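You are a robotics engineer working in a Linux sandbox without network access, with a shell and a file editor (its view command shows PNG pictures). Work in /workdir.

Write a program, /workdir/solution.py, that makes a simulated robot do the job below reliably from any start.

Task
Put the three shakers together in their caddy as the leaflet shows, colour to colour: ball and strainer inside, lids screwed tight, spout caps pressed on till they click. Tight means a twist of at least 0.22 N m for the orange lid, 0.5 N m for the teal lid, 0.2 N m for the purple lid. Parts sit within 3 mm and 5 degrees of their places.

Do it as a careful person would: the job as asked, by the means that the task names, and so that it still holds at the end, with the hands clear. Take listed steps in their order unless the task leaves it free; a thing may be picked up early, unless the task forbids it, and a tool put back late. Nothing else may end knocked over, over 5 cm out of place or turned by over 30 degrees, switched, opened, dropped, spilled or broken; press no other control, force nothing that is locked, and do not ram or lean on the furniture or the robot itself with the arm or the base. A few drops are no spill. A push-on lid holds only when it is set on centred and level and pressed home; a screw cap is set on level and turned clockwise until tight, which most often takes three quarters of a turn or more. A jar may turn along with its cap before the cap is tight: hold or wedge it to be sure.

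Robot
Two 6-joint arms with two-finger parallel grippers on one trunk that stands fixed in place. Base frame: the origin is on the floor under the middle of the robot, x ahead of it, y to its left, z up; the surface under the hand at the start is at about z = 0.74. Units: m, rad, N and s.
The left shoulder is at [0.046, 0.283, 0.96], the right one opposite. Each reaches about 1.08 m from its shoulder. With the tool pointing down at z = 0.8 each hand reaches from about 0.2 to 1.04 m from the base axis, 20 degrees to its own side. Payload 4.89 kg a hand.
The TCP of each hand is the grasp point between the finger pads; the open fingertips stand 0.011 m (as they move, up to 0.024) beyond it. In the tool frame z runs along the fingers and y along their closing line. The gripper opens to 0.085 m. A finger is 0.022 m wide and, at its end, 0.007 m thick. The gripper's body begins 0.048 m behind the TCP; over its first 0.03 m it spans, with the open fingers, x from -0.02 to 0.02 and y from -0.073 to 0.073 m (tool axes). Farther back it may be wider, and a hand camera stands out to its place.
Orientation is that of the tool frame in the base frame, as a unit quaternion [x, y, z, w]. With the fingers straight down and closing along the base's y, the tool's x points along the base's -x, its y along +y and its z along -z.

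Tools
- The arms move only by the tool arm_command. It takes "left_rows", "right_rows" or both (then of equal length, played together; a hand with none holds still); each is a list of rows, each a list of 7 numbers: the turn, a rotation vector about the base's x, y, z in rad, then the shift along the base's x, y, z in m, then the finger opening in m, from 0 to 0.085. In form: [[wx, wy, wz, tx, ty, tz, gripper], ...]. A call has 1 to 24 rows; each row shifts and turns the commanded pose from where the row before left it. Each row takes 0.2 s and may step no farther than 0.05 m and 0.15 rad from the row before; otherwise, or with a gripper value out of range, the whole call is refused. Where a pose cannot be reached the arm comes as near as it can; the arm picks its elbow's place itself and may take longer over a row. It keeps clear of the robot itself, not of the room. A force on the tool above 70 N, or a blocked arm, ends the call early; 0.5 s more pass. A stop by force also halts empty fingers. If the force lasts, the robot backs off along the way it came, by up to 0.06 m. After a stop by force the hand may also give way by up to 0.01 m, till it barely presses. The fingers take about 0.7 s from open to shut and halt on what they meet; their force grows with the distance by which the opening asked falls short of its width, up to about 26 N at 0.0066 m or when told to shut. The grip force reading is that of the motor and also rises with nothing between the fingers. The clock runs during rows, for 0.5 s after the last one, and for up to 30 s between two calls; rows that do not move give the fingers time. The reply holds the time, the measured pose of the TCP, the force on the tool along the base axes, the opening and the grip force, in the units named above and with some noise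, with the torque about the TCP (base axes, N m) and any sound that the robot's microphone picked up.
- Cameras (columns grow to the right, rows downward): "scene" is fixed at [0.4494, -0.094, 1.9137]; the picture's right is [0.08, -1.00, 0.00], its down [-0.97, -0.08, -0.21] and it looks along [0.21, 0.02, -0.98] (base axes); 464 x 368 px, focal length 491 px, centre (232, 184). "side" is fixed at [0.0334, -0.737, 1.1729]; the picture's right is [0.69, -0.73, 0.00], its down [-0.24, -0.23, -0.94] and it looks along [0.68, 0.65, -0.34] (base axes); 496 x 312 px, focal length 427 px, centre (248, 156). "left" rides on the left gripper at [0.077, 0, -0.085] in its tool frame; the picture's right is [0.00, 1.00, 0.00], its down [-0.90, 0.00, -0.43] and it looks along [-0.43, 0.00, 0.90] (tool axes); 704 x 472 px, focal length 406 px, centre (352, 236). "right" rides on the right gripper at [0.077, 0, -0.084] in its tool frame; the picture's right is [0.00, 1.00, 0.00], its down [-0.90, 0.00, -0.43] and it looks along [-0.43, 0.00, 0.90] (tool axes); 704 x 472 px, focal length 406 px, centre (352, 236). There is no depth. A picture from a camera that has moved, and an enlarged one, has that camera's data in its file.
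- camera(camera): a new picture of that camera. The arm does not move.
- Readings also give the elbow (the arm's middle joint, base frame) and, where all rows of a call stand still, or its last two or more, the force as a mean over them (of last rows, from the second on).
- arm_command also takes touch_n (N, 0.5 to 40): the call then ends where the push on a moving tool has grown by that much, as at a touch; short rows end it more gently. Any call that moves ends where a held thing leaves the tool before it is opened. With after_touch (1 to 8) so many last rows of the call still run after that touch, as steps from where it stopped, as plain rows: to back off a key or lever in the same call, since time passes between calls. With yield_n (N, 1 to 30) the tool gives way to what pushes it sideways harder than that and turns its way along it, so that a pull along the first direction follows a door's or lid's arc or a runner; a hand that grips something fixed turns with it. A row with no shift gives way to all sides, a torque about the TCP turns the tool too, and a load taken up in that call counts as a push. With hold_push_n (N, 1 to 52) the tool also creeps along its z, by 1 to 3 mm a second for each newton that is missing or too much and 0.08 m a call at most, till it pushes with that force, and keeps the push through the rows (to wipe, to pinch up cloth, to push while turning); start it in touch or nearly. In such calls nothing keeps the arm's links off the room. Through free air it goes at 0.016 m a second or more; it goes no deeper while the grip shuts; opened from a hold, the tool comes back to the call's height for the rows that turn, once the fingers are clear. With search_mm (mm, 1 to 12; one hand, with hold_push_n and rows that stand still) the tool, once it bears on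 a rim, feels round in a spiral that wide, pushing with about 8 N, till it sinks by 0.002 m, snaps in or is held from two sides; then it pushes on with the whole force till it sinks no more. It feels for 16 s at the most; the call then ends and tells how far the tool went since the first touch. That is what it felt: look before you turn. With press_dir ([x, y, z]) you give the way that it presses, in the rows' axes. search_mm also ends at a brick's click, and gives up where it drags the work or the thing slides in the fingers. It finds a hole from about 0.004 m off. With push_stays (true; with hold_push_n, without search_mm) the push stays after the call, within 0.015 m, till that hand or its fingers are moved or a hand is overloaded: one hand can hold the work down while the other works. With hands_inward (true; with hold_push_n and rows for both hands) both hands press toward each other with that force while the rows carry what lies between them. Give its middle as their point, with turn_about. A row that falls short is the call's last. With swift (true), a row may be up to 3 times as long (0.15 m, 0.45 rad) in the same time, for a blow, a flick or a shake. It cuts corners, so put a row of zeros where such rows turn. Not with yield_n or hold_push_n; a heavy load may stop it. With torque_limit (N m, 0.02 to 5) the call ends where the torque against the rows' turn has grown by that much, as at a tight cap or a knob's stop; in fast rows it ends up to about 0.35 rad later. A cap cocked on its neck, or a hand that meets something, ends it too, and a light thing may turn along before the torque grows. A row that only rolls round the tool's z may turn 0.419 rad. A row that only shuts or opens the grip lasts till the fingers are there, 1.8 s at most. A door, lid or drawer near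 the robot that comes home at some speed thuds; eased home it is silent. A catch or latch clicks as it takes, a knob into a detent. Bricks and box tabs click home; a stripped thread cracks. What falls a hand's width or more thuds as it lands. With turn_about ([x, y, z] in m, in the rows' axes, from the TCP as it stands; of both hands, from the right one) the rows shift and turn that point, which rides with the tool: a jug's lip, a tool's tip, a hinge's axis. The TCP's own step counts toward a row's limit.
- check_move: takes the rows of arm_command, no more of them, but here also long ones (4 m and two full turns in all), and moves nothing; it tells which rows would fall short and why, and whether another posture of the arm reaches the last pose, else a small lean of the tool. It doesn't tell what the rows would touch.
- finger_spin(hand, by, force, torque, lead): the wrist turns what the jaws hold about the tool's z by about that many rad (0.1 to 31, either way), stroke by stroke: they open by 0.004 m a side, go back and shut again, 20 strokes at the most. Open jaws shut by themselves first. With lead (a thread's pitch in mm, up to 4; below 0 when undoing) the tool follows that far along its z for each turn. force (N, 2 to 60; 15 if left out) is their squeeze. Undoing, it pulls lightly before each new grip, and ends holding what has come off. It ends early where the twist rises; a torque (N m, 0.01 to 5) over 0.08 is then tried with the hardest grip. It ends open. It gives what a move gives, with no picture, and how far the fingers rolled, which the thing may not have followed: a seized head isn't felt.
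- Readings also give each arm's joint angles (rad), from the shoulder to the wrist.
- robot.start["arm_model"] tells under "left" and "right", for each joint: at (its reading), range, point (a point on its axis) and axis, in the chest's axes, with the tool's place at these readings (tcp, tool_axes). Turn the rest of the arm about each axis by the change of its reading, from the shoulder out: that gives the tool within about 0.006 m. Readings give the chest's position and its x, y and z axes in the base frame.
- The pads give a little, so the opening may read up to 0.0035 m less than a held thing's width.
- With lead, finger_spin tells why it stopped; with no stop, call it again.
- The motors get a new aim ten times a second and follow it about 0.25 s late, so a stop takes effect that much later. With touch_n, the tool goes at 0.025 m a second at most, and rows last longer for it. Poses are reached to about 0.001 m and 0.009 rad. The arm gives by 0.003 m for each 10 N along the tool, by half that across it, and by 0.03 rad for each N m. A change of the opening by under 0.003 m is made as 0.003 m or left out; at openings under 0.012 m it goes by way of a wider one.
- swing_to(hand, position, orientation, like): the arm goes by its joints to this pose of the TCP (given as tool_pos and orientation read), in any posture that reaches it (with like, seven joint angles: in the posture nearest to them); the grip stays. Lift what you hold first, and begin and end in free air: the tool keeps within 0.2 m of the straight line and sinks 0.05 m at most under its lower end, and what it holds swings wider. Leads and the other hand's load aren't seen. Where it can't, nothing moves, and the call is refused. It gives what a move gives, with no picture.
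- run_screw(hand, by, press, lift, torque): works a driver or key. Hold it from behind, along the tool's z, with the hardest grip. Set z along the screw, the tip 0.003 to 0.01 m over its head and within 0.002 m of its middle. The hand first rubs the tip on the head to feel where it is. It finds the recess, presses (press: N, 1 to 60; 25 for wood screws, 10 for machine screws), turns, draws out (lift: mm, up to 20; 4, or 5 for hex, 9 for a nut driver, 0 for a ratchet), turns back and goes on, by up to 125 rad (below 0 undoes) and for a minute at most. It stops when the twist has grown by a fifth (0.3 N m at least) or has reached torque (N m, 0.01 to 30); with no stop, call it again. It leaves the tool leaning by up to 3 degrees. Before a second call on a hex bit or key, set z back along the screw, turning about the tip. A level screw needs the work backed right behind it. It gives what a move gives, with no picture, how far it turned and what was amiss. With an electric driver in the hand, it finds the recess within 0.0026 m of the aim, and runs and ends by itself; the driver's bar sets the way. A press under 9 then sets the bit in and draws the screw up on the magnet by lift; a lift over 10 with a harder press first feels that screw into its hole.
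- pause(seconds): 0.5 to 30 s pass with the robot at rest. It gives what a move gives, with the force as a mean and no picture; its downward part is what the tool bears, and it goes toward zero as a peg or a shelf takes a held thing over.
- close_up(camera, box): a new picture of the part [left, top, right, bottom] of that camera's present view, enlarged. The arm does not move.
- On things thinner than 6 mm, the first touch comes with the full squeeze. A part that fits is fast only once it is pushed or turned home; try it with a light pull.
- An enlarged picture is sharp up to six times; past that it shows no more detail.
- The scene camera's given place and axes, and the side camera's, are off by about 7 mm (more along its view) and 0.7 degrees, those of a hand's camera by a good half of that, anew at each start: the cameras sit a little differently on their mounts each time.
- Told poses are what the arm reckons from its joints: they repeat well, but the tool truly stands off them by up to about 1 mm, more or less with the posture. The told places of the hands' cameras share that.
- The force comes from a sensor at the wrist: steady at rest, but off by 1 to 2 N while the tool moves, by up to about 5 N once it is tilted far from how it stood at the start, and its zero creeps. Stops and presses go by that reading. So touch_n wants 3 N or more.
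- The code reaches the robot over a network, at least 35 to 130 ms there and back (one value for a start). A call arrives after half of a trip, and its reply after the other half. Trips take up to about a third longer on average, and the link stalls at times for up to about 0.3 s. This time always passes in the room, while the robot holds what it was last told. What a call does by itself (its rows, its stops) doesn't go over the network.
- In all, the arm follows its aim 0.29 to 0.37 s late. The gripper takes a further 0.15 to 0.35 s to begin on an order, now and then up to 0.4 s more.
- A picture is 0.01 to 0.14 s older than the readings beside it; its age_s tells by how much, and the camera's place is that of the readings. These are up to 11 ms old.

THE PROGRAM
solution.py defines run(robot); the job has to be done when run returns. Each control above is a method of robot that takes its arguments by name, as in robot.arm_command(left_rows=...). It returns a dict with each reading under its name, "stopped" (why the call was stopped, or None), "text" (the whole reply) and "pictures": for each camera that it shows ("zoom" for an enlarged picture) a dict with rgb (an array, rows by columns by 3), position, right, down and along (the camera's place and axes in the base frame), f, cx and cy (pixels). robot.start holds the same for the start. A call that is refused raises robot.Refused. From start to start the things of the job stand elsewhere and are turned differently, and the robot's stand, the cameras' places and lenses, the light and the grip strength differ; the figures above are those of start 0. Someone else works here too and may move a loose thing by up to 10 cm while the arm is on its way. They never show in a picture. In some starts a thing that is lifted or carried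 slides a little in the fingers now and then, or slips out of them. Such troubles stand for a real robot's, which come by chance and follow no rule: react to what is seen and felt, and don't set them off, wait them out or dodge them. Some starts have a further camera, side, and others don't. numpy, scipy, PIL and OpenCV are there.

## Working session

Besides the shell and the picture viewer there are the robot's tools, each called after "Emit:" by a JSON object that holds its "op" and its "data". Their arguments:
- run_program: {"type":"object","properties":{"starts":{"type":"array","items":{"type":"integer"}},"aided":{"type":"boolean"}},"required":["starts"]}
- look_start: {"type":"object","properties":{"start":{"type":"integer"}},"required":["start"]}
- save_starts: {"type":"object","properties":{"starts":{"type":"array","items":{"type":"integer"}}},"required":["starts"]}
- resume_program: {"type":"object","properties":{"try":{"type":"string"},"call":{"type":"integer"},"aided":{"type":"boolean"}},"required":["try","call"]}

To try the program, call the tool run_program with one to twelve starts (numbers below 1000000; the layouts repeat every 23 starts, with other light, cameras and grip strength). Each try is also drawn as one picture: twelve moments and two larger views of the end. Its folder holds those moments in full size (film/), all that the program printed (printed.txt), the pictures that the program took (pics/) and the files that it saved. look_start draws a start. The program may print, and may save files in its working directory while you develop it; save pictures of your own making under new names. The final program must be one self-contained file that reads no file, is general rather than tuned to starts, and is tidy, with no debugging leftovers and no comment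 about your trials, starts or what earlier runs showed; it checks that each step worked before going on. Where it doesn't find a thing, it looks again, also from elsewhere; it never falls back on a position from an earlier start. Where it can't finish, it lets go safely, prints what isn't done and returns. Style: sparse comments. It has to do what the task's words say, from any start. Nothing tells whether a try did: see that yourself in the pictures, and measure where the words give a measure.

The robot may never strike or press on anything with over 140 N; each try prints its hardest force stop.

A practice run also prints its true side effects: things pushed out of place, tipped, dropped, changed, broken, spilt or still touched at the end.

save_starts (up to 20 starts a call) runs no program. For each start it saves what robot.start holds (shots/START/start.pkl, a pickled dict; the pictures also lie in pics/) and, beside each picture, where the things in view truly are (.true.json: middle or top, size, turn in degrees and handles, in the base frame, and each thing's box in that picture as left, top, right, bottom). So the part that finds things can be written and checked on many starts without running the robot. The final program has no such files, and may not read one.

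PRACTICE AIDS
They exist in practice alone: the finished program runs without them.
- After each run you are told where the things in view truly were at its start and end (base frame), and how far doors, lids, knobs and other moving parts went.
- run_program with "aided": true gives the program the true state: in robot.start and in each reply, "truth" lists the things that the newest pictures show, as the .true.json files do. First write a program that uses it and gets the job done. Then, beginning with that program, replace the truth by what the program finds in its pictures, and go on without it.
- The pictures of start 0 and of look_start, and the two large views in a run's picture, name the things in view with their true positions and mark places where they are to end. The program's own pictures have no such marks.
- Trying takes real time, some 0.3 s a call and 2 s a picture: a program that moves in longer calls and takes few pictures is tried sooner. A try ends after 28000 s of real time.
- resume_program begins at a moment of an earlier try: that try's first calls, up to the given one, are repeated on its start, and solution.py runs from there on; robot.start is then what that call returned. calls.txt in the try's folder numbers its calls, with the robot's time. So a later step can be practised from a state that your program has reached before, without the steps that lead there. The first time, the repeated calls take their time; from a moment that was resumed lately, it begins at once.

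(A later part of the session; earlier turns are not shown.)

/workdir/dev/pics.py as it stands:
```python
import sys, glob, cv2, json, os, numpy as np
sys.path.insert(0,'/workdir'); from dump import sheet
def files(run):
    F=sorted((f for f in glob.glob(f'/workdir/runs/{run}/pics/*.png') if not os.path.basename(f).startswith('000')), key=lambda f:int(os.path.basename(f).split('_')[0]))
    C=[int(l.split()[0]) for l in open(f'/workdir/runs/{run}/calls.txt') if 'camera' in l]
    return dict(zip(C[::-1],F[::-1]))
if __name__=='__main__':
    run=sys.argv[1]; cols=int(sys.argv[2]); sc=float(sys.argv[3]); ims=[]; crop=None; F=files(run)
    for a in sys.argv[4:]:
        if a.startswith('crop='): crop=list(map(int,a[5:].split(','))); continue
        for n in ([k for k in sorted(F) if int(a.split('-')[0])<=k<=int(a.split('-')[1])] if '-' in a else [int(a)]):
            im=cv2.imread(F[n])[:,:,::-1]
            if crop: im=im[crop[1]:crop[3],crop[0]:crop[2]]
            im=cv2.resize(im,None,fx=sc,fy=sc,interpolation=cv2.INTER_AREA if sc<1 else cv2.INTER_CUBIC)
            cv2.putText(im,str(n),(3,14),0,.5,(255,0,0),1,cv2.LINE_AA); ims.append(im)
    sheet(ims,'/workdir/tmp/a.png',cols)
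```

View /workdir/tmp/a.png

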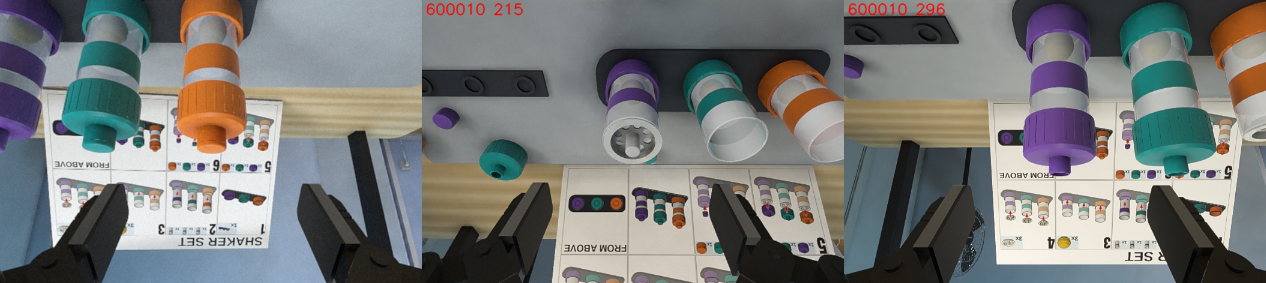

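Emit:
{"op": "run_program", "data": {"starts": [600013,600014,600015,600016,600017,600018,600019,600020,600021,600022,600023]}}

```text
start 600013: the program ran to its end; ended at 1110 s after 560 calls; force stops 0; side effects: none; picture: runs/044_start600013/film.png
truly, at the start (base frame, m): shaker caddy middle [0.645, -0.07, 0.766], turned -90.0 degrees; orange shaker cup middle [0.617, 0.174, 0.803], turned -116.0 degrees; mixing ball middle [0.669, -0.528, 0.755], turned -96.0 degrees; white strainer middle [0.675, 0.446, 0.751], turned -123.0 degrees; teal shaker cup middle [0.611, 0.293, 0.803], turned 73.0 degrees; mixing ball middle [0.75, -0.244, 0.763], turned 83.0 degrees; white strainer middle [0.55, 0.45, 0.751], turned 1.0 degrees; purple shaker cup middle [0.742, 0.093, 0.803], turned 123.0 degrees; mixing ball middle [0.811, -0.46, 0.755], turned 174.0 degrees; white strainer middle [0.858, 0.262, 0.751], turned 8.0 degrees; orange lid middle [0.808, -0.327, 0.768], turned 97.0 degrees; orange spout cap middle [0.71, -0.414, 0.757], turned -107.0 degrees; teal lid middle [0.385, -0.273, 0.762], turned 167.0 degrees; teal spout cap middle [0.516, -0.445, 0.754], turned -160.0 degrees; purple lid middle [0.745, -0.115, 0.77], turned 76.0 degrees; purple spout cap middle [0.549, 0.036, 0.757], turned 142.0 degrees
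truly, at the end (base frame, m): shaker caddy middle [0.646, -0.07, 0.766], turned -90.0 degrees; orange shaker cup middle [0.646, 0.026, 0.809], turned 124.0 degrees; mixing ball middle [0.651, -0.066, 0.773], turned 164.0 degrees; white strainer middle [0.647, -0.166, 0.867], turned 86.0 degrees; teal shaker cup middle [0.646, -0.069, 0.809], turned -107.0 degrees; mixing ball middle [0.647, -0.166, 0.773], turned -77.0 degrees; white strainer middle [0.646, 0.026, 0.867], turned -150.0 degrees; purple shaker cup middle [0.647, -0.165, 0.809], turned 4.0 degrees; mixing ball middle [0.648, 0.032, 0.773], turned 28.0 degrees; white strainer middle [0.646, -0.07, 0.867], turned -143.0 degrees; orange lid middle [0.646, 0.026, 0.874], turned 88.0 degrees; orange spout cap middle [0.646, 0.026, 0.893], turned -109.0 degrees; teal lid middle [0.646, -0.069, 0.875], turned 164.0 degrees; teal spout cap middle [0.646, -0.069, 0.893], turned -159.0 degrees; purple lid middle [0.647, -0.165, 0.874], turned 9.0 degrees; purple spout cap middle [0.647, -0.165, 0.893], turned -180.0 degrees
the fingers missed the purple cap
the purple cap is not where it was
orange shaker: done, lid tight at 0.83 N m
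teal shaker: done, lid tight at 0.91 N m
purple shaker: done, lid tight at 0.60 N m

start 600014: the program ran to its end; ended at 1024 s after 545 calls; force stops 0; side effects: none; picture: runs/044_start600014/film.png
truly, at the start (base frame, m): shaker caddy middle [0.595, -0.17, 0.766], turned -90.0 degrees; orange shaker cup middle [0.487, 0.255, 0.803], turned -23.0 degrees; mixing ball middle [0.684, -0.657, 0.755], turned -106.0 degrees; white strainer middle [0.582, 0.222, 0.759], turned -42.0 degrees; teal shaker cup middle [0.692, 0.307, 0.795], turned 163.0 degrees; mixing ball middle [0.687, -0.362, 0.763], turned -10.0 degrees; white strainer middle [0.483, -0.055, 0.759], turned -133.0 degrees; purple shaker cup middle [0.843, 0.172, 0.795], turned 119.0 degrees; mixing ball middle [0.55, -0.586, 0.763], turned 30.0 degrees; white strainer middle [0.655, 0.089, 0.759], turned -60.0 degrees; orange lid middle [0.472, -0.593, 0.767], turned -12.0 degrees; orange spout cap middle [0.672, -0.402, 0.757], turned 69.0 degrees; teal lid middle [0.877, -0.428, 0.762], turned -137.0 degrees; teal spout cap middle [0.496, -0.34, 0.757], turned 54.0 degrees; purple lid middle [0.502, -0.221, 0.77], turned 98.0 degrees; purple spout cap middle [0.79, -0.47, 0.749], turned -35.0 degrees
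truly, at the end (base frame, m): shaker caddy middle [0.595, -0.17, 0.766], turned -90.0 degrees; orange shaker cup middle [0.597, -0.075, 0.809], turned -116.0 degrees; mixing ball middle [0.601, -0.08, 0.773], turned 169.0 degrees; white strainer middle [0.595, -0.265, 0.867], turned -152.0 degrees; teal shaker cup middle [0.596, -0.172, 0.809], turned -10.0 degrees; mixing ball middle [0.595, -0.266, 0.773], turned 154.0 degrees; white strainer middle [0.598, -0.076, 0.867], turned 161.0 degrees; purple shaker cup middle [0.595, -0.265, 0.809], turned 21.0 degrees; mixing ball middle [0.598, -0.178, 0.773], turned -107.0 degrees; white strainer middle [0.596, -0.171, 0.867], turned -180.0 degrees; orange lid middle [0.597, -0.075, 0.874], turned 47.0 degrees; orange spout cap middle [0.597, -0.075, 0.893], turned 72.0 degrees; teal lid middle [0.596, -0.172, 0.875], turned -107.0 degrees; teal spout cap middle [0.596, -0.172, 0.893], turned 44.0 degrees; purple lid middle [0.595, -0.265, 0.874], turned 133.0 degrees; purple spout cap middle [0.595, -0.265, 0.893], turned -27.0 degrees
orange shaker: done, lid tight at 0.68 N m
teal shaker: done, lid tight at 0.89 N m
purple shaker: done, lid tight at 0.95 N m

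start 600015: the program ran to its end; ended at 1165 s after 613 calls; force stops 0; side effects: none; picture: runs/044_start600015/film.png
truly, at the start (base frame, m): shaker caddy middle [0.595, -0.12, 0.766], turned -90.0 degrees; orange shaker cup middle [0.48, -0.058, 0.803], turned 153.0 degrees; mixing ball middle [0.489, -0.377, 0.763], turned 94.0 degrees; white strainer middle [0.849, 0.13, 0.751], turned -90.0 degrees; teal shaker cup middle [0.394, 0.135, 0.766], turned 87.0 degrees; mixing ball middle [0.441, -0.356, 0.755], turned 81.0 degrees; white strainer middle [0.703, -0.014, 0.759], turned 176.0 degrees; purple shaker cup middle [0.43, 0.359, 0.795], turned 61.0 degrees; mixing ball middle [0.495, -0.313, 0.763], turned 114.0 degrees; white strainer middle [0.631, 0.318, 0.757], turned 42.0 degrees; orange lid middle [0.746, -0.554, 0.767], turned -137.0 degrees; orange spout cap middle [0.756, -0.426, 0.753], turned -47.0 degrees; teal lid middle [0.693, -0.31, 0.77], turned 100.0 degrees; teal spout cap middle [0.546, -0.352, 0.757], turned -103.0 degrees; purple lid middle [0.488, -0.549, 0.768], turned -87.0 degrees; purple spout cap middle [0.349, -0.224, 0.749], turned -112.0 degrees
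truly, at the end (base frame, m): shaker caddy middle [0.596, -0.12, 0.766], turned -91.0 degrees; orange shaker cup middle [0.598, -0.024, 0.809], turned 88.0 degrees; mixing ball middle [0.597, -0.208, 0.773], turned -50.0 degrees; white strainer middle [0.597, -0.119, 0.867], turned 139.0 degrees; teal shaker cup middle [0.597, -0.119, 0.809], turned -142.0 degrees; mixing ball middle [0.601, -0.018, 0.773], turned -38.0 degrees; white strainer middle [0.598, -0.023, 0.867], turned 87.0 degrees; purple shaker cup middle [0.595, -0.214, 0.809], turned -73.0 degrees; mixing ball middle [0.602, -0.115, 0.773], turned -89.0 degrees; white strainer middle [0.596, -0.214, 0.867], turned -97.0 degrees; orange lid middle [0.598, -0.024, 0.874], turned -57.0 degrees; orange spout cap middle [0.598, -0.024, 0.893], turned -54.0 degrees; teal lid middle [0.597, -0.119, 0.875], turned 100.0 degrees; teal spout cap middle [0.597, -0.119, 0.893], turned -111.0 degrees; purple lid middle [0.595, -0.214, 0.874], turned -75.0 degrees; purple spout cap middle [0.595, -0.214, 0.893], turned -144.0 degrees
the fingers missed the white strainer
the white strainer is not where it was
the white strainer does not sit in its place
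orange shaker: done, lid tight at 0.75 N m
teal shaker: done, lid tight at 0.90 N m
purple shaker: done, lid tight at 0.67 N m

start 600016: the program ran to its end; ended at 1088 s after 569 calls; force stops 0; side effects: none; picture: runs/044_start600016/film.png
truly, at the start (base frame, m): shaker caddy middle [0.645, -0.02, 0.766], turned -90.0 degrees; orange shaker cup middle [0.645, 0.467, 0.795], turned 100.0 degrees; mixing ball middle [0.661, -0.213, 0.763], turned 147.0 degrees; white strainer middle [0.51, 0.135, 0.756], turned -79.0 degrees; teal shaker cup middle [0.903, 0.247, 0.795], turned 43.0 degrees; mixing ball middle [0.525, -0.439, 0.763], turned 54.0 degrees; white strainer middle [0.539, 0.284, 0.759], turned -50.0 degrees; purple shaker cup middle [0.533, 0.022, 0.803], turned -89.0 degrees; mixing ball middle [0.815, -0.391, 0.755], turned -31.0 degrees; white strainer middle [0.641, 0.313, 0.759], turned -91.0 degrees; orange lid middle [0.657, -0.514, 0.762], turned 117.0 degrees; orange spout cap middle [0.738, -0.116, 0.757], turned -51.0 degrees; teal lid middle [0.58, -0.25, 0.77], turned -171.0 degrees; teal spout cap middle [0.448, -0.167, 0.749], turned 18.0 degrees; purple lid middle [0.527, -0.11, 0.77], turned 108.0 degrees; purple spout cap middle [0.87, -0.332, 0.749], turned -48.0 degrees
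truly, at the end (base frame, m): shaker caddy middle [0.646, -0.02, 0.766], turned -90.0 degrees; orange shaker cup middle [0.647, 0.076, 0.809], turned -52.0 degrees; mixing ball middle [0.648, -0.109, 0.773], turned -49.0 degrees; white strainer middle [0.646, 0.075, 0.867], turned 165.0 degrees; teal shaker cup middle [0.647, -0.021, 0.809], turned -116.0 degrees; mixing ball middle [0.646, -0.022, 0.773], turned -91.0 degrees; white strainer middle [0.646, -0.114, 0.867], turned -177.0 degrees; purple shaker cup middle [0.646, -0.115, 0.809], turned 164.0 degrees; mixing ball middle [0.647, 0.076, 0.773], turned 179.0 degrees; white strainer middle [0.647, -0.022, 0.867], turned 131.0 degrees; orange lid middle [0.647, 0.076, 0.874], turned 160.0 degrees; orange spout cap middle [0.647, 0.076, 0.893], turned -94.0 degrees; teal lid middle [0.647, -0.021, 0.875], turned -147.0 degrees; teal spout cap middle [0.647, -0.021, 0.893], turned -15.0 degrees; purple lid middle [0.646, -0.115, 0.874], turned 78.0 degrees; purple spout cap middle [0.646, -0.115, 0.893], turned -80.0 degrees
orange shaker: done, lid tight at 0.81 N m
teal shaker: done, lid tight at 0.91 N m
purple shaker: done, lid tight at 0.70 N m

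start 600017: the program ran to its end; ended at 1058 s after 525 calls; force stops 0; side effects: none; picture: runs/044_start600017/film.png
truly, at the start (base frame, m): shaker caddy middle [0.645, -0.12, 0.766], turned -90.0 degrees; orange shaker cup middle [0.664, 0.399, 0.795], turned -31.0 degrees; mixing ball middle [0.622, -0.513, 0.763], turned -94.0 degrees; white strainer middle [0.538, -0.167, 0.759], turned 110.0 degrees; teal shaker cup middle [0.873, 0.174, 0.795], turned -52.0 degrees; mixing ball middle [0.678, -0.592, 0.755], turned 80.0 degrees; white strainer middle [0.567, 0.24, 0.759], turned -6.0 degrees; purple shaker cup middle [0.64, 0.08, 0.803], turned 92.0 degrees; mixing ball middle [0.753, -0.532, 0.763], turned -139.0 degrees; white strainer middle [0.512, 0.113, 0.756], turned 89.0 degrees; orange lid middle [0.807, -0.441, 0.768], turned -97.0 degrees; orange spout cap middle [0.732, -0.405, 0.757], turned 11.0 degrees; teal lid middle [0.716, -0.464, 0.77], turned 179.0 degrees; teal spout cap middle [0.531, -0.506, 0.757], turned 76.0 degrees; purple lid middle [0.505, -0.365, 0.767], turned 53.0 degrees; purple spout cap middle [0.559, -0.094, 0.757], turned 145.0 degrees
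truly, at the end (base frame, m): shaker caddy middle [0.645, -0.12, 0.766], turned -90.0 degrees; orange shaker cup middle [0.647, -0.025, 0.809], turned -176.0 degrees; mixing ball middle [0.647, -0.209, 0.773], turned 95.0 degrees; white strainer middle [0.647, -0.025, 0.867], turned -66.0 degrees; teal shaker cup middle [0.647, -0.12, 0.809], turned 144.0 degrees; mixing ball middle [0.645, -0.029, 0.773], turned -36.0 degrees; white strainer middle [0.646, -0.214, 0.867], turned -128.0 degrees; purple shaker cup middle [0.646, -0.215, 0.809], turned -17.0 degrees; mixing ball middle [0.647, -0.12, 0.773], turned 93.0 degrees; white strainer middle [0.646, -0.12, 0.867], turned -25.0 degrees; orange lid middle [0.647, -0.025, 0.874], turned -100.0 degrees; orange spout cap middle [0.647, -0.025, 0.893], turned 12.0 degrees; teal lid middle [0.647, -0.12, 0.875], turned -168.0 degrees; teal spout cap middle [0.647, -0.12, 0.893], turned 89.0 degrees; purple lid middle [0.646, -0.215, 0.874], turned 83.0 degrees; purple spout cap middle [0.646, -0.215, 0.893], turned -176.0 degrees
orange shaker: done, lid tight at 0.61 N m
teal shaker: done, lid tight at 0.88 N m
purple shaker: done, lid tight at 0.68 N m

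start 600018: the program ran to its end; ended at 1121 s after 579 calls; force stops 0; side effects: none; picture: runs/044_start600018/film.png
truly, at the start (base frame, m): shaker caddy middle [0.595, -0.07, 0.766], turned -90.0 degrees; orange shaker cup middle [0.821, 0.233, 0.766], turned 96.0 degrees; mixing ball middle [0.487, -0.073, 0.763], turned -22.0 degrees; white strainer middle [0.481, 0.017, 0.759], turned -29.0 degrees; teal shaker cup middle [0.732, 0.291, 0.803], turned 163.0 degrees; mixing ball middle [0.76, -0.472, 0.755], turned -25.0 degrees; white strainer middle [0.331, 0.051, 0.751], turned -109.0 degrees; purple shaker cup middle [0.658, 0.147, 0.803], turned 54.0 degrees; mixing ball middle [0.454, -0.27, 0.755], turned -174.0 degrees; white strainer middle [0.686, 0.427, 0.751], turned 48.0 degrees; orange lid middle [0.682, -0.363, 0.77], turned 75.0 degrees; orange spout cap middle [0.384, -0.431, 0.749], turned 158.0 degrees; teal lid middle [0.404, -0.186, 0.762], turned -29.0 degrees; teal spout cap middle [0.466, -0.468, 0.754], turned 158.0 degrees; purple lid middle [0.822, -0.392, 0.762], turned -100.0 degrees; purple spout cap middle [0.695, -0.453, 0.757], turned 78.0 degrees
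truly, at the end (base frame, m): shaker caddy middle [0.596, -0.069, 0.766], turned -90.0 degrees; orange shaker cup middle [0.597, 0.027, 0.809], turned 164.0 degrees; mixing ball middle [0.6, 0.025, 0.773], turned 152.0 degrees; white strainer middle [0.596, -0.163, 0.867], turned -129.0 degrees; teal shaker cup middle [0.597, -0.068, 0.809], turned 26.0 degrees; mixing ball middle [0.591, -0.166, 0.773], turned -163.0 degrees; white strainer middle [0.597, -0.068, 0.867], turned 161.0 degrees; purple shaker cup middle [0.596, -0.163, 0.809], turned -102.0 degrees; mixing ball middle [0.6, -0.062, 0.773], turned 26.0 degrees; white strainer middle [0.597, 0.026, 0.867], turned -102.0 degrees; orange lid middle [0.597, 0.027, 0.874], turned 106.0 degrees; orange spout cap middle [0.597, 0.027, 0.893], turned 163.0 degrees; teal lid middle [0.597, -0.068, 0.875], turned -60.0 degrees; teal spout cap middle [0.597, -0.068, 0.893], turned 145.0 degrees; purple lid middle [0.596, -0.163, 0.874], turned -109.0 degrees; purple spout cap middle [0.596, -0.163, 0.893], turned 57.0 degrees
the fingers missed the purple cap
orange shaker: done, lid tight at 0.82 N m
teal shaker: done, lid tight at 0.88 N m
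purple shaker: done, lid tight at 0.61 N m

start 600019: the program ran to its end; ended at 1146 s after 596 calls; force stops 0; side effects: none; picture: runs/044_start600019/film.png
truly, at the start (base frame, m): shaker caddy middle [0.645, -0.02, 0.766], turned -90.0 degrees; orange shaker cup middle [0.445, 0.189, 0.766], turned 90.0 degrees; mixing ball middle [0.505, -0.29, 0.755], turned 135.0 degrees; white strainer middle [0.548, 0.223, 0.759], turned -93.0 degrees; teal shaker cup middle [0.874, 0.295, 0.766], turned 94.0 degrees; mixing ball middle [0.545, -0.168, 0.763], turned -2.0 degrees; white strainer middle [0.706, 0.328, 0.759], turned 160.0 degrees; purple shaker cup middle [0.743, -0.114, 0.803], turned -60.0 degrees; mixing ball middle [0.544, -0.37, 0.763], turned -150.0 degrees; white strainer middle [0.547, 0.409, 0.759], turned -126.0 degrees; orange lid middle [0.657, -0.536, 0.762], turned -43.0 degrees; orange spout cap middle [0.806, -0.272, 0.753], turned 124.0 degrees; teal lid middle [0.751, -0.408, 0.77], turned 50.0 degrees; teal spout cap middle [0.599, -0.404, 0.757], turned -62.0 degrees; purple lid middle [0.714, -0.282, 0.77], turned 98.0 degrees; purple spout cap middle [0.435, -0.441, 0.749], turned 101.0 degrees
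truly, at the end (base frame, m): shaker caddy middle [0.646, -0.02, 0.766], turned -90.0 degrees; orange shaker cup middle [0.646, 0.076, 0.809], turned -51.0 degrees; mixing ball middle [0.652, 0.078, 0.773], turned 3.0 degrees; white strainer middle [0.647, -0.114, 0.867], turned 146.0 degrees; teal shaker cup middle [0.647, -0.02, 0.809], turned 70.0 degrees; mixing ball middle [0.643, -0.114, 0.773], turned 178.0 degrees; white strainer middle [0.646, 0.076, 0.867], turned 50.0 degrees; purple shaker cup middle [0.646, -0.114, 0.809], turned 127.0 degrees; mixing ball middle [0.646, -0.02, 0.773], turned 57.0 degrees; white strainer middle [0.647, -0.021, 0.867], turned 89.0 degrees; orange lid middle [0.646, 0.076, 0.874], turned 27.0 degrees; orange spout cap middle [0.647, 0.076, 0.893], turned 116.0 degrees; teal lid middle [0.647, -0.02, 0.875], turned 61.0 degrees; teal spout cap middle [0.647, -0.02, 0.893], turned -62.0 degrees; purple lid middle [0.646, -0.114, 0.874], turned 123.0 degrees; purple spout cap middle [0.646, -0.114, 0.893], turned 106.0 degrees
orange shaker: done, lid tight at 0.85 N m
teal shaker: done, lid tight at 0.89 N m
purple shaker: done, lid tight at 0.66 N m

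start 600020: the program ran to its end; ended at 1050 s after 549 calls; force stops 0; side effects: none; picture: runs/044_start600020/film.png
truly, at the start (base frame, m): shaker caddy middle [0.695, -0.12, 0.766], turned -90.0 degrees; orange shaker cup middle [0.582, 0.287, 0.803], turned 150.0 degrees; mixing ball middle [0.751, -0.299, 0.763], turned 145.0 degrees; white strainer middle [0.761, 0.372, 0.751], turned -103.0 degrees; teal shaker cup middle [0.751, 0.275, 0.803], turned 77.0 degrees; mixing ball middle [0.561, -0.252, 0.755], turned -72.0 degrees; white strainer middle [0.862, 0.184, 0.755], turned 14.0 degrees; purple shaker cup middle [0.784, -0.124, 0.803], turned 172.0 degrees; mixing ball middle [0.584, -0.374, 0.763], turned -113.0 degrees; white strainer middle [0.577, 0.113, 0.759], turned -153.0 degrees; orange lid middle [0.642, -0.563, 0.768], turned 81.0 degrees; orange spout cap middle [0.448, -0.249, 0.749], turned -140.0 degrees; teal lid middle [0.762, -0.386, 0.77], turned 6.0 degrees; teal spout cap middle [0.603, -0.14, 0.757], turned -175.0 degrees; purple lid middle [0.849, -0.56, 0.767], turned -162.0 degrees; purple spout cap middle [0.609, -0.202, 0.757], turned 45.0 degrees
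truly, at the end (base frame, m): shaker caddy middle [0.696, -0.12, 0.766], turned -90.0 degrees; orange shaker cup middle [0.697, -0.025, 0.809], turned 20.0 degrees; mixing ball middle [0.697, -0.214, 0.773], turned 6.0 degrees; white strainer middle [0.697, -0.119, 0.867], turned 112.0 degrees; teal shaker cup middle [0.696, -0.118, 0.809], turned -91.0 degrees; mixing ball middle [0.696, -0.027, 0.773], turned 147.0 degrees; white strainer middle [0.697, -0.214, 0.867], turned 47.0 degrees; purple shaker cup middle [0.697, -0.214, 0.809], turned 2.0 degrees; mixing ball middle [0.698, -0.12, 0.773], turned 96.0 degrees; white strainer middle [0.697, -0.025, 0.867], turned 102.0 degrees; orange lid middle [0.697, -0.025, 0.874], turned 111.0 degrees; orange spout cap middle [0.697, -0.025, 0.893], turned -169.0 degrees; teal lid middle [0.696, -0.118, 0.875], turned 44.0 degrees; teal spout cap middle [0.696, -0.118, 0.893], turned -146.0 degrees; purple lid middle [0.697, -0.214, 0.874], turned -118.0 degrees; purple spout cap middle [0.697, -0.214, 0.893], turned 21.0 degrees
orange shaker: done, lid tight at 0.63 N m
teal shaker: done, lid tight at 0.88 N m
purple shaker: done, lid tight at 0.61 N m

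start 600021: the program ran to its end; ended at 1062 s after 597 calls; force stops 0; side effects: none; picture: runs/044_start600021/film.png
truly, at the start (base frame, m): shaker caddy middle [0.595, -0.17, 0.766], turned -90.0 degrees; orange shaker cup middle [0.517, 0.072, 0.803], turned -149.0 degrees; mixing ball middle [0.589, -0.351, 0.763], turned 38.0 degrees; white strainer middle [0.77, 0.113, 0.751], turned 23.0 degrees; teal shaker cup middle [0.613, 0.342, 0.795], turned -125.0 degrees; mixing ball middle [0.699, -0.23, 0.763], turned 131.0 degrees; white strainer middle [0.468, -0.181, 0.757], turned 30.0 degrees; purple shaker cup middle [0.422, -0.017, 0.795], turned 73.0 degrees; mixing ball middle [0.598, -0.465, 0.768], turned -26.0 degrees; white strainer middle [0.514, 0.209, 0.759], turned -4.0 degrees; orange lid middle [0.744, -0.555, 0.77], turned -143.0 degrees; orange spout cap middle [0.366, -0.41, 0.749], turned 18.0 degrees; teal lid middle [0.45, -0.379, 0.767], turned -83.0 degrees; teal spout cap middle [0.699, -0.315, 0.757], turned -150.0 degrees; purple lid middle [0.691, -0.398, 0.77], turned 84.0 degrees; purple spout cap middle [0.489, -0.25, 0.757], turned 80.0 degrees
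truly, at the end (base frame, m): shaker caddy middle [0.595, -0.17, 0.766], turned -90.0 degrees; orange shaker cup middle [0.595, -0.075, 0.809], turned 161.0 degrees; mixing ball middle [0.596, -0.261, 0.773], turned -91.0 degrees; white strainer middle [0.595, -0.169, 0.867], turned -65.0 degrees; teal shaker cup middle [0.595, -0.169, 0.809], turned 103.0 degrees; mixing ball middle [0.59, -0.17, 0.773], turned -47.0 degrees; white strainer middle [0.595, -0.075, 0.867], turned -95.0 degrees; purple shaker cup middle [0.595, -0.264, 0.809], turned 39.0 degrees; mixing ball middle [0.6, -0.077, 0.773], turned -129.0 degrees; white strainer middle [0.596, -0.264, 0.867], turned -57.0 degrees; orange lid middle [0.595, -0.075, 0.874], turned -46.0 degrees; orange spout cap middle [0.595, -0.075, 0.893], turned 16.0 degrees; teal lid middle [0.595, -0.169, 0.875], turned -44.0 degrees; teal spout cap middle [0.595, -0.169, 0.893], turned -169.0 degrees; purple lid middle [0.595, -0.264, 0.874], turned 174.0 degrees; purple spout cap middle [0.595, -0.264, 0.893], turned 63.0 degrees
orange shaker: done, lid tight at 0.62 N m
teal shaker: done, lid tight at 0.88 N m
purple shaker: done, lid tight at 0.86 N m

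start 600022: the program ran to its end; ended at 1193 s after 606 calls; force stops 0; side effects: none; picture: runs/044_start600022/film.png
truly, at the start (base frame, m): shaker caddy middle [0.645, -0.12, 0.766], turned -90.0 degrees; orange shaker cup middle [0.561, -0.054, 0.803], turned -95.0 degrees; mixing ball middle [0.496, -0.162, 0.755], turned -147.0 degrees; white strainer middle [0.469, 0.005, 0.751], turned 38.0 degrees; teal shaker cup middle [0.887, 0.119, 0.765], turned 83.0 degrees; mixing ball middle [0.557, -0.185, 0.763], turned -178.0 degrees; white strainer middle [0.954, 0.255, 0.752], turned 180.0 degrees; purple shaker cup middle [0.537, 0.156, 0.803], turned -44.0 degrees; mixing ball middle [0.757, -0.602, 0.755], turned 107.0 degrees; white strainer middle [0.712, 0.252, 0.759], turned 26.0 degrees; orange lid middle [0.504, -0.416, 0.767], turned 35.0 degrees; orange spout cap middle [0.59, -0.582, 0.749], turned -82.0 degrees; teal lid middle [0.769, -0.523, 0.77], turned -57.0 degrees; teal spout cap middle [0.37, -0.511, 0.749], turned -79.0 degrees; purple lid middle [0.743, -0.366, 0.77], turned -134.0 degrees; purple spout cap middle [0.483, -0.223, 0.749], turned 46.0 degrees
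truly, at the end (base frame, m): shaker caddy middle [0.646, -0.12, 0.766], turned -90.0 degrees; orange shaker cup middle [0.646, -0.024, 0.809], turned 165.0 degrees; mixing ball middle [0.652, -0.028, 0.773], turned 49.0 degrees; white strainer middle [0.647, -0.12, 0.867], turned -63.0 degrees; teal shaker cup middle [0.647, -0.119, 0.809], turned -60.0 degrees; mixing ball middle [0.651, -0.122, 0.773], turned 10.0 degrees; white strainer middle [0.646, -0.024, 0.867], turned 63.0 degrees; purple shaker cup middle [0.646, -0.214, 0.809], turned -161.0 degrees; mixing ball middle [0.647, -0.215, 0.773], turned 19.0 degrees; white strainer middle [0.646, -0.214, 0.867], turned -100.0 degrees; orange lid middle [0.646, -0.024, 0.874], turned 39.0 degrees; orange spout cap middle [0.646, -0.024, 0.893], turned -48.0 degrees; teal lid middle [0.647, -0.119, 0.875], turned -13.0 degrees; teal spout cap middle [0.647, -0.119, 0.893], turned -64.0 degrees; purple lid middle [0.646, -0.214, 0.874], turned -104.0 degrees; purple spout cap middle [0.646, -0.214, 0.893], turned 24.0 degrees
there is no room to grasp the teal cup
the orange lid has moved
orange shaker: done, lid tight at 0.64 N m
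teal shaker: done, lid tight at 0.88 N m
purple shaker: done, lid tight at 0.61 N m

start 600023: the program ran to its end; ended at 1004 s after 534 calls; force stops 0; side effects: none; picture: runs/044_start600023/film.png
truly, at the start (base frame, m): shaker caddy middle [0.595, -0.12, 0.766], turned -90.0 degrees; orange shaker cup middle [0.814, 0.2, 0.795], turned -115.0 degrees; mixing ball middle [0.46, -0.441, 0.755], turned 116.0 degrees; white strainer middle [0.516, 0.074, 0.759], turned -177.0 degrees; teal shaker cup middle [0.691, 0.307, 0.803], turned -36.0 degrees; mixing ball middle [0.456, -0.34, 0.755], turned 28.0 degrees; white strainer middle [0.461, 0.174, 0.756], turned -12.0 degrees; purple shaker cup middle [0.506, 0.36, 0.795], turned -74.0 degrees; mixing ball middle [0.601, -0.568, 0.755], turned 103.0 degrees; white strainer middle [0.631, 0.413, 0.751], turned -96.0 degrees; orange lid middle [0.709, -0.578, 0.767], turned 97.0 degrees; orange spout cap middle [0.649, -0.347, 0.757], turned 161.0 degrees; teal lid middle [0.803, -0.42, 0.762], turned -102.0 degrees; teal spout cap middle [0.508, -0.529, 0.757], turned 35.0 degrees; purple lid middle [0.505, -0.182, 0.77], turned -81.0 degrees; purple spout cap middle [0.394, -0.215, 0.749], turned -53.0 degrees
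truly, at the end (base frame, m): shaker caddy middle [0.595, -0.12, 0.766], turned -90.0 degrees; orange shaker cup middle [0.597, -0.024, 0.809], turned 88.0 degrees; mixing ball middle [0.599, -0.125, 0.773], turned -32.0 degrees; white strainer middle [0.596, -0.215, 0.867], turned 80.0 degrees; teal shaker cup middle [0.597, -0.12, 0.809], turned -180.0 degrees; mixing ball middle [0.597, -0.031, 0.773], turned -124.0 degrees; white strainer middle [0.597, -0.025, 0.867], turned -126.0 degrees; purple shaker cup middle [0.596, -0.215, 0.809], turned 117.0 degrees; mixing ball middle [0.6, -0.22, 0.773], turned 45.0 degrees; white strainer middle [0.597, -0.12, 0.867], turned 114.0 degrees; orange lid middle [0.597, -0.024, 0.874], turned 112.0 degrees; orange spout cap middle [0.597, -0.024, 0.893], turned 156.0 degrees; teal lid middle [0.597, -0.12, 0.875], turned -62.0 degrees; teal spout cap middle [0.597, -0.12, 0.893], turned 48.0 degrees; purple lid middle [0.596, -0.215, 0.874], turned -70.0 degrees; purple spout cap middle [0.596, -0.215, 0.893], turned -87.0 degrees
orange shaker: done, lid tight at 0.61 N m
teal shaker: done, lid tight at 0.88 N m
purple shaker: done, lid tight at 0.63 N m
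```

```bash
cd /workdir; export OMP_NUM_THREADS=1; cmp solution.py runs/044_start600023/solution.py && cmp solution.py runs/043_start600001/solution.py && echo same; grep -c "open(\|pickle" solution.py; cat runs/04[34]_*/printed.txt | grep -v "shaker: done" | sort | uniq -c; cat runs/04[34]_*/printed.txt | grep "shaker: done" | awk '{c=$1; v=$7; if(!(c in m)||v<m[c])m[c]=v; if(v>M[c])M[c]=v; n[c]++} END{for(c in m) print c,n[c],m[c],M[c]}'; python dev/pics.py 043_start600007 6 0.3 29-150; cp tmp/a.png tmp/b.png; python dev/pics.py 044_start600015 6 0.3 185-320
```

```text
same
0
      3 the fingers missed the purple cap
      1 the fingers missed the white strainer
      1 the left arm stopped in row 5 (left hand): the held thing left the tool; the commanded pose is now the measured one
      2 the orange lid has moved
      1 the purple cap is not where it was
      1 the white strainer does not sit in its place
      1 the white strainer has moved
      1 the white strainer is not where it was
      1 there is no room to grasp the teal cup
      1 what looked like a white strainer is none
orange 23 0.60 0.85
purple 23 0.58 0.95
teal 23 0.88 0.93
```

View /workdir/tmp/b.png

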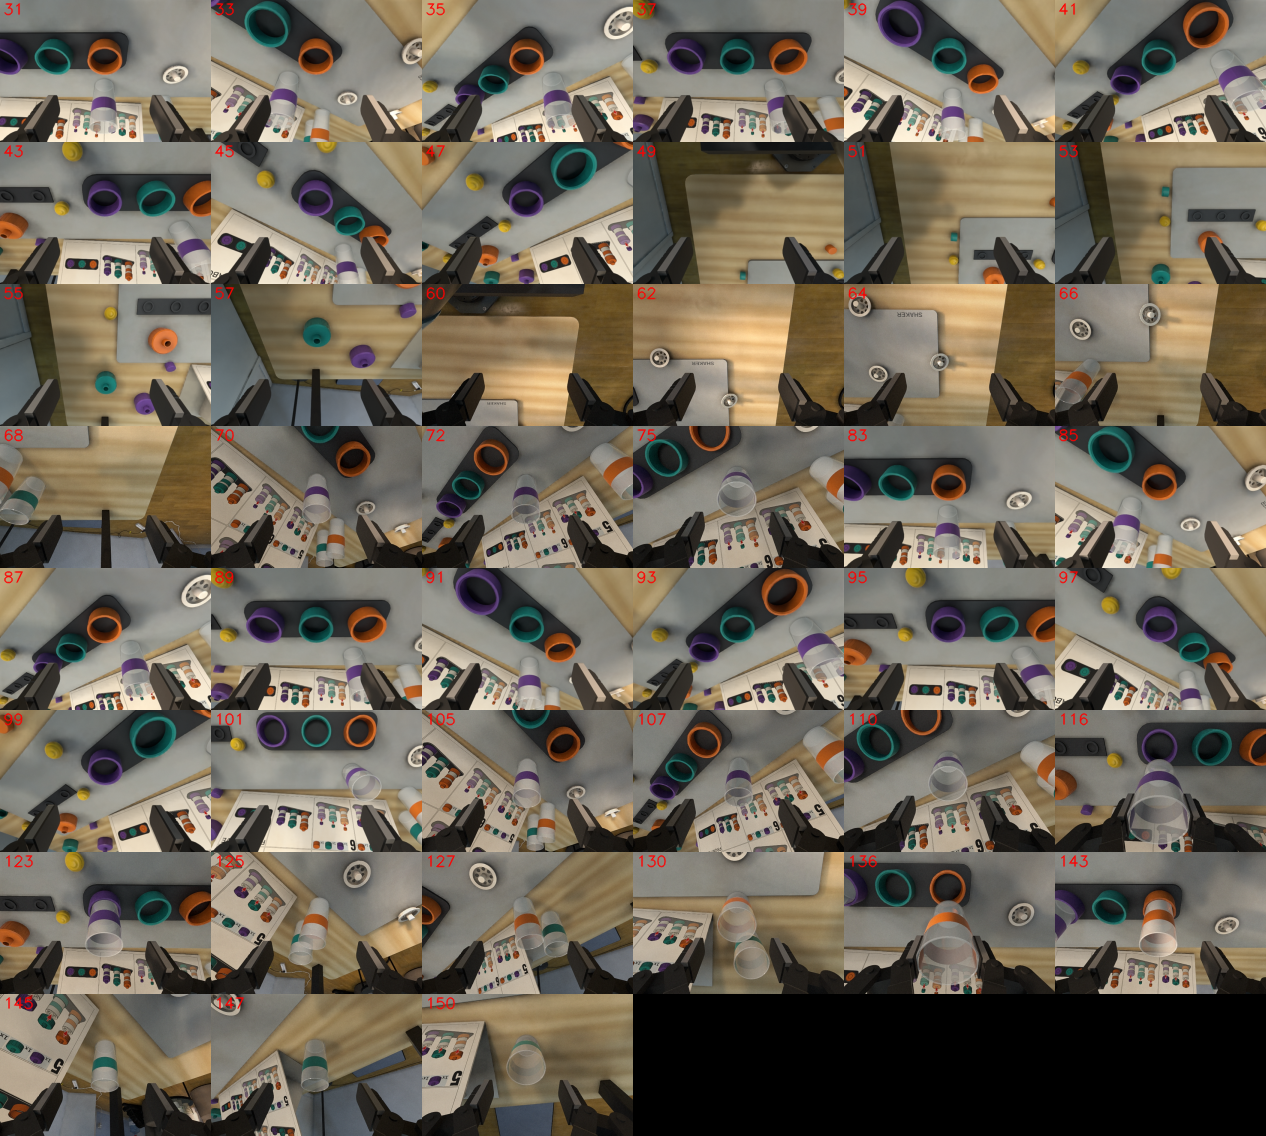

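View /workdir/tmp/a.png

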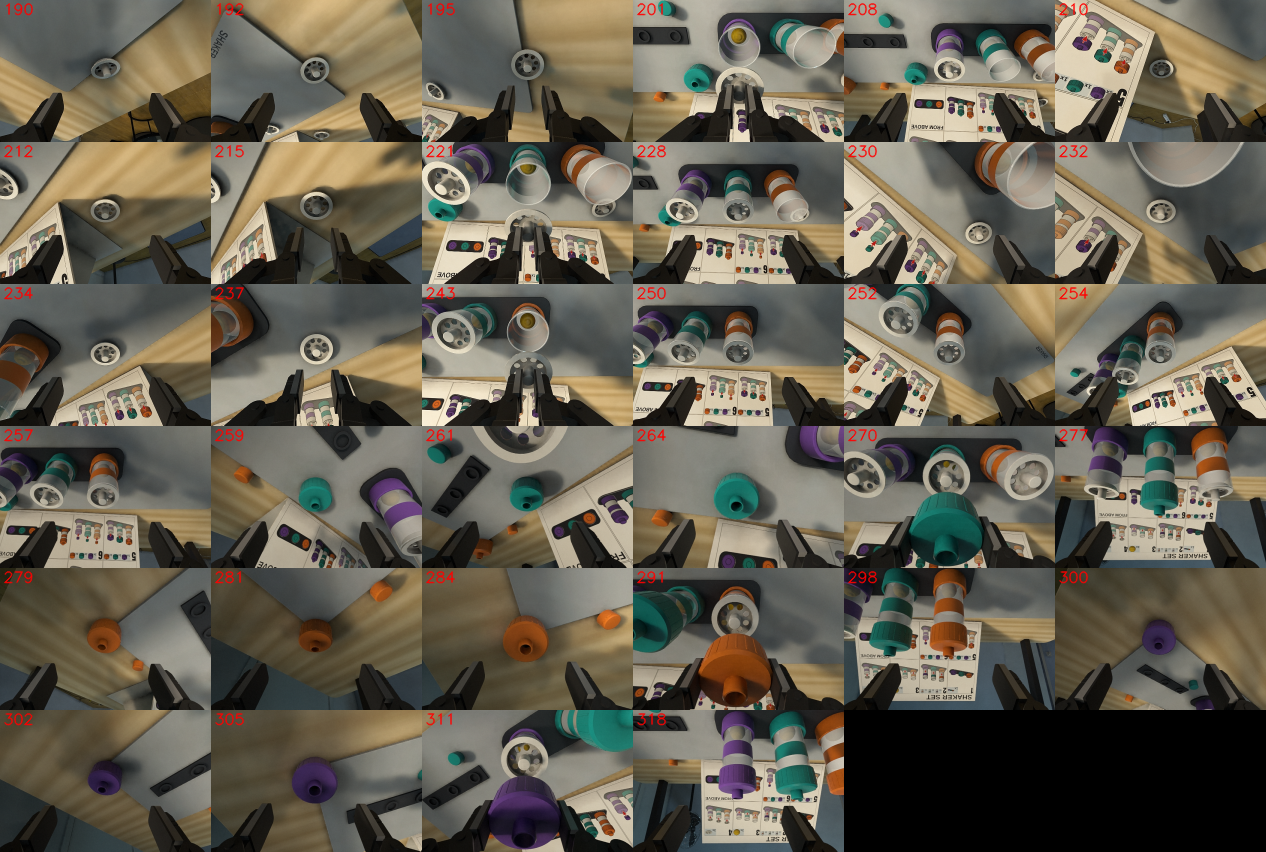

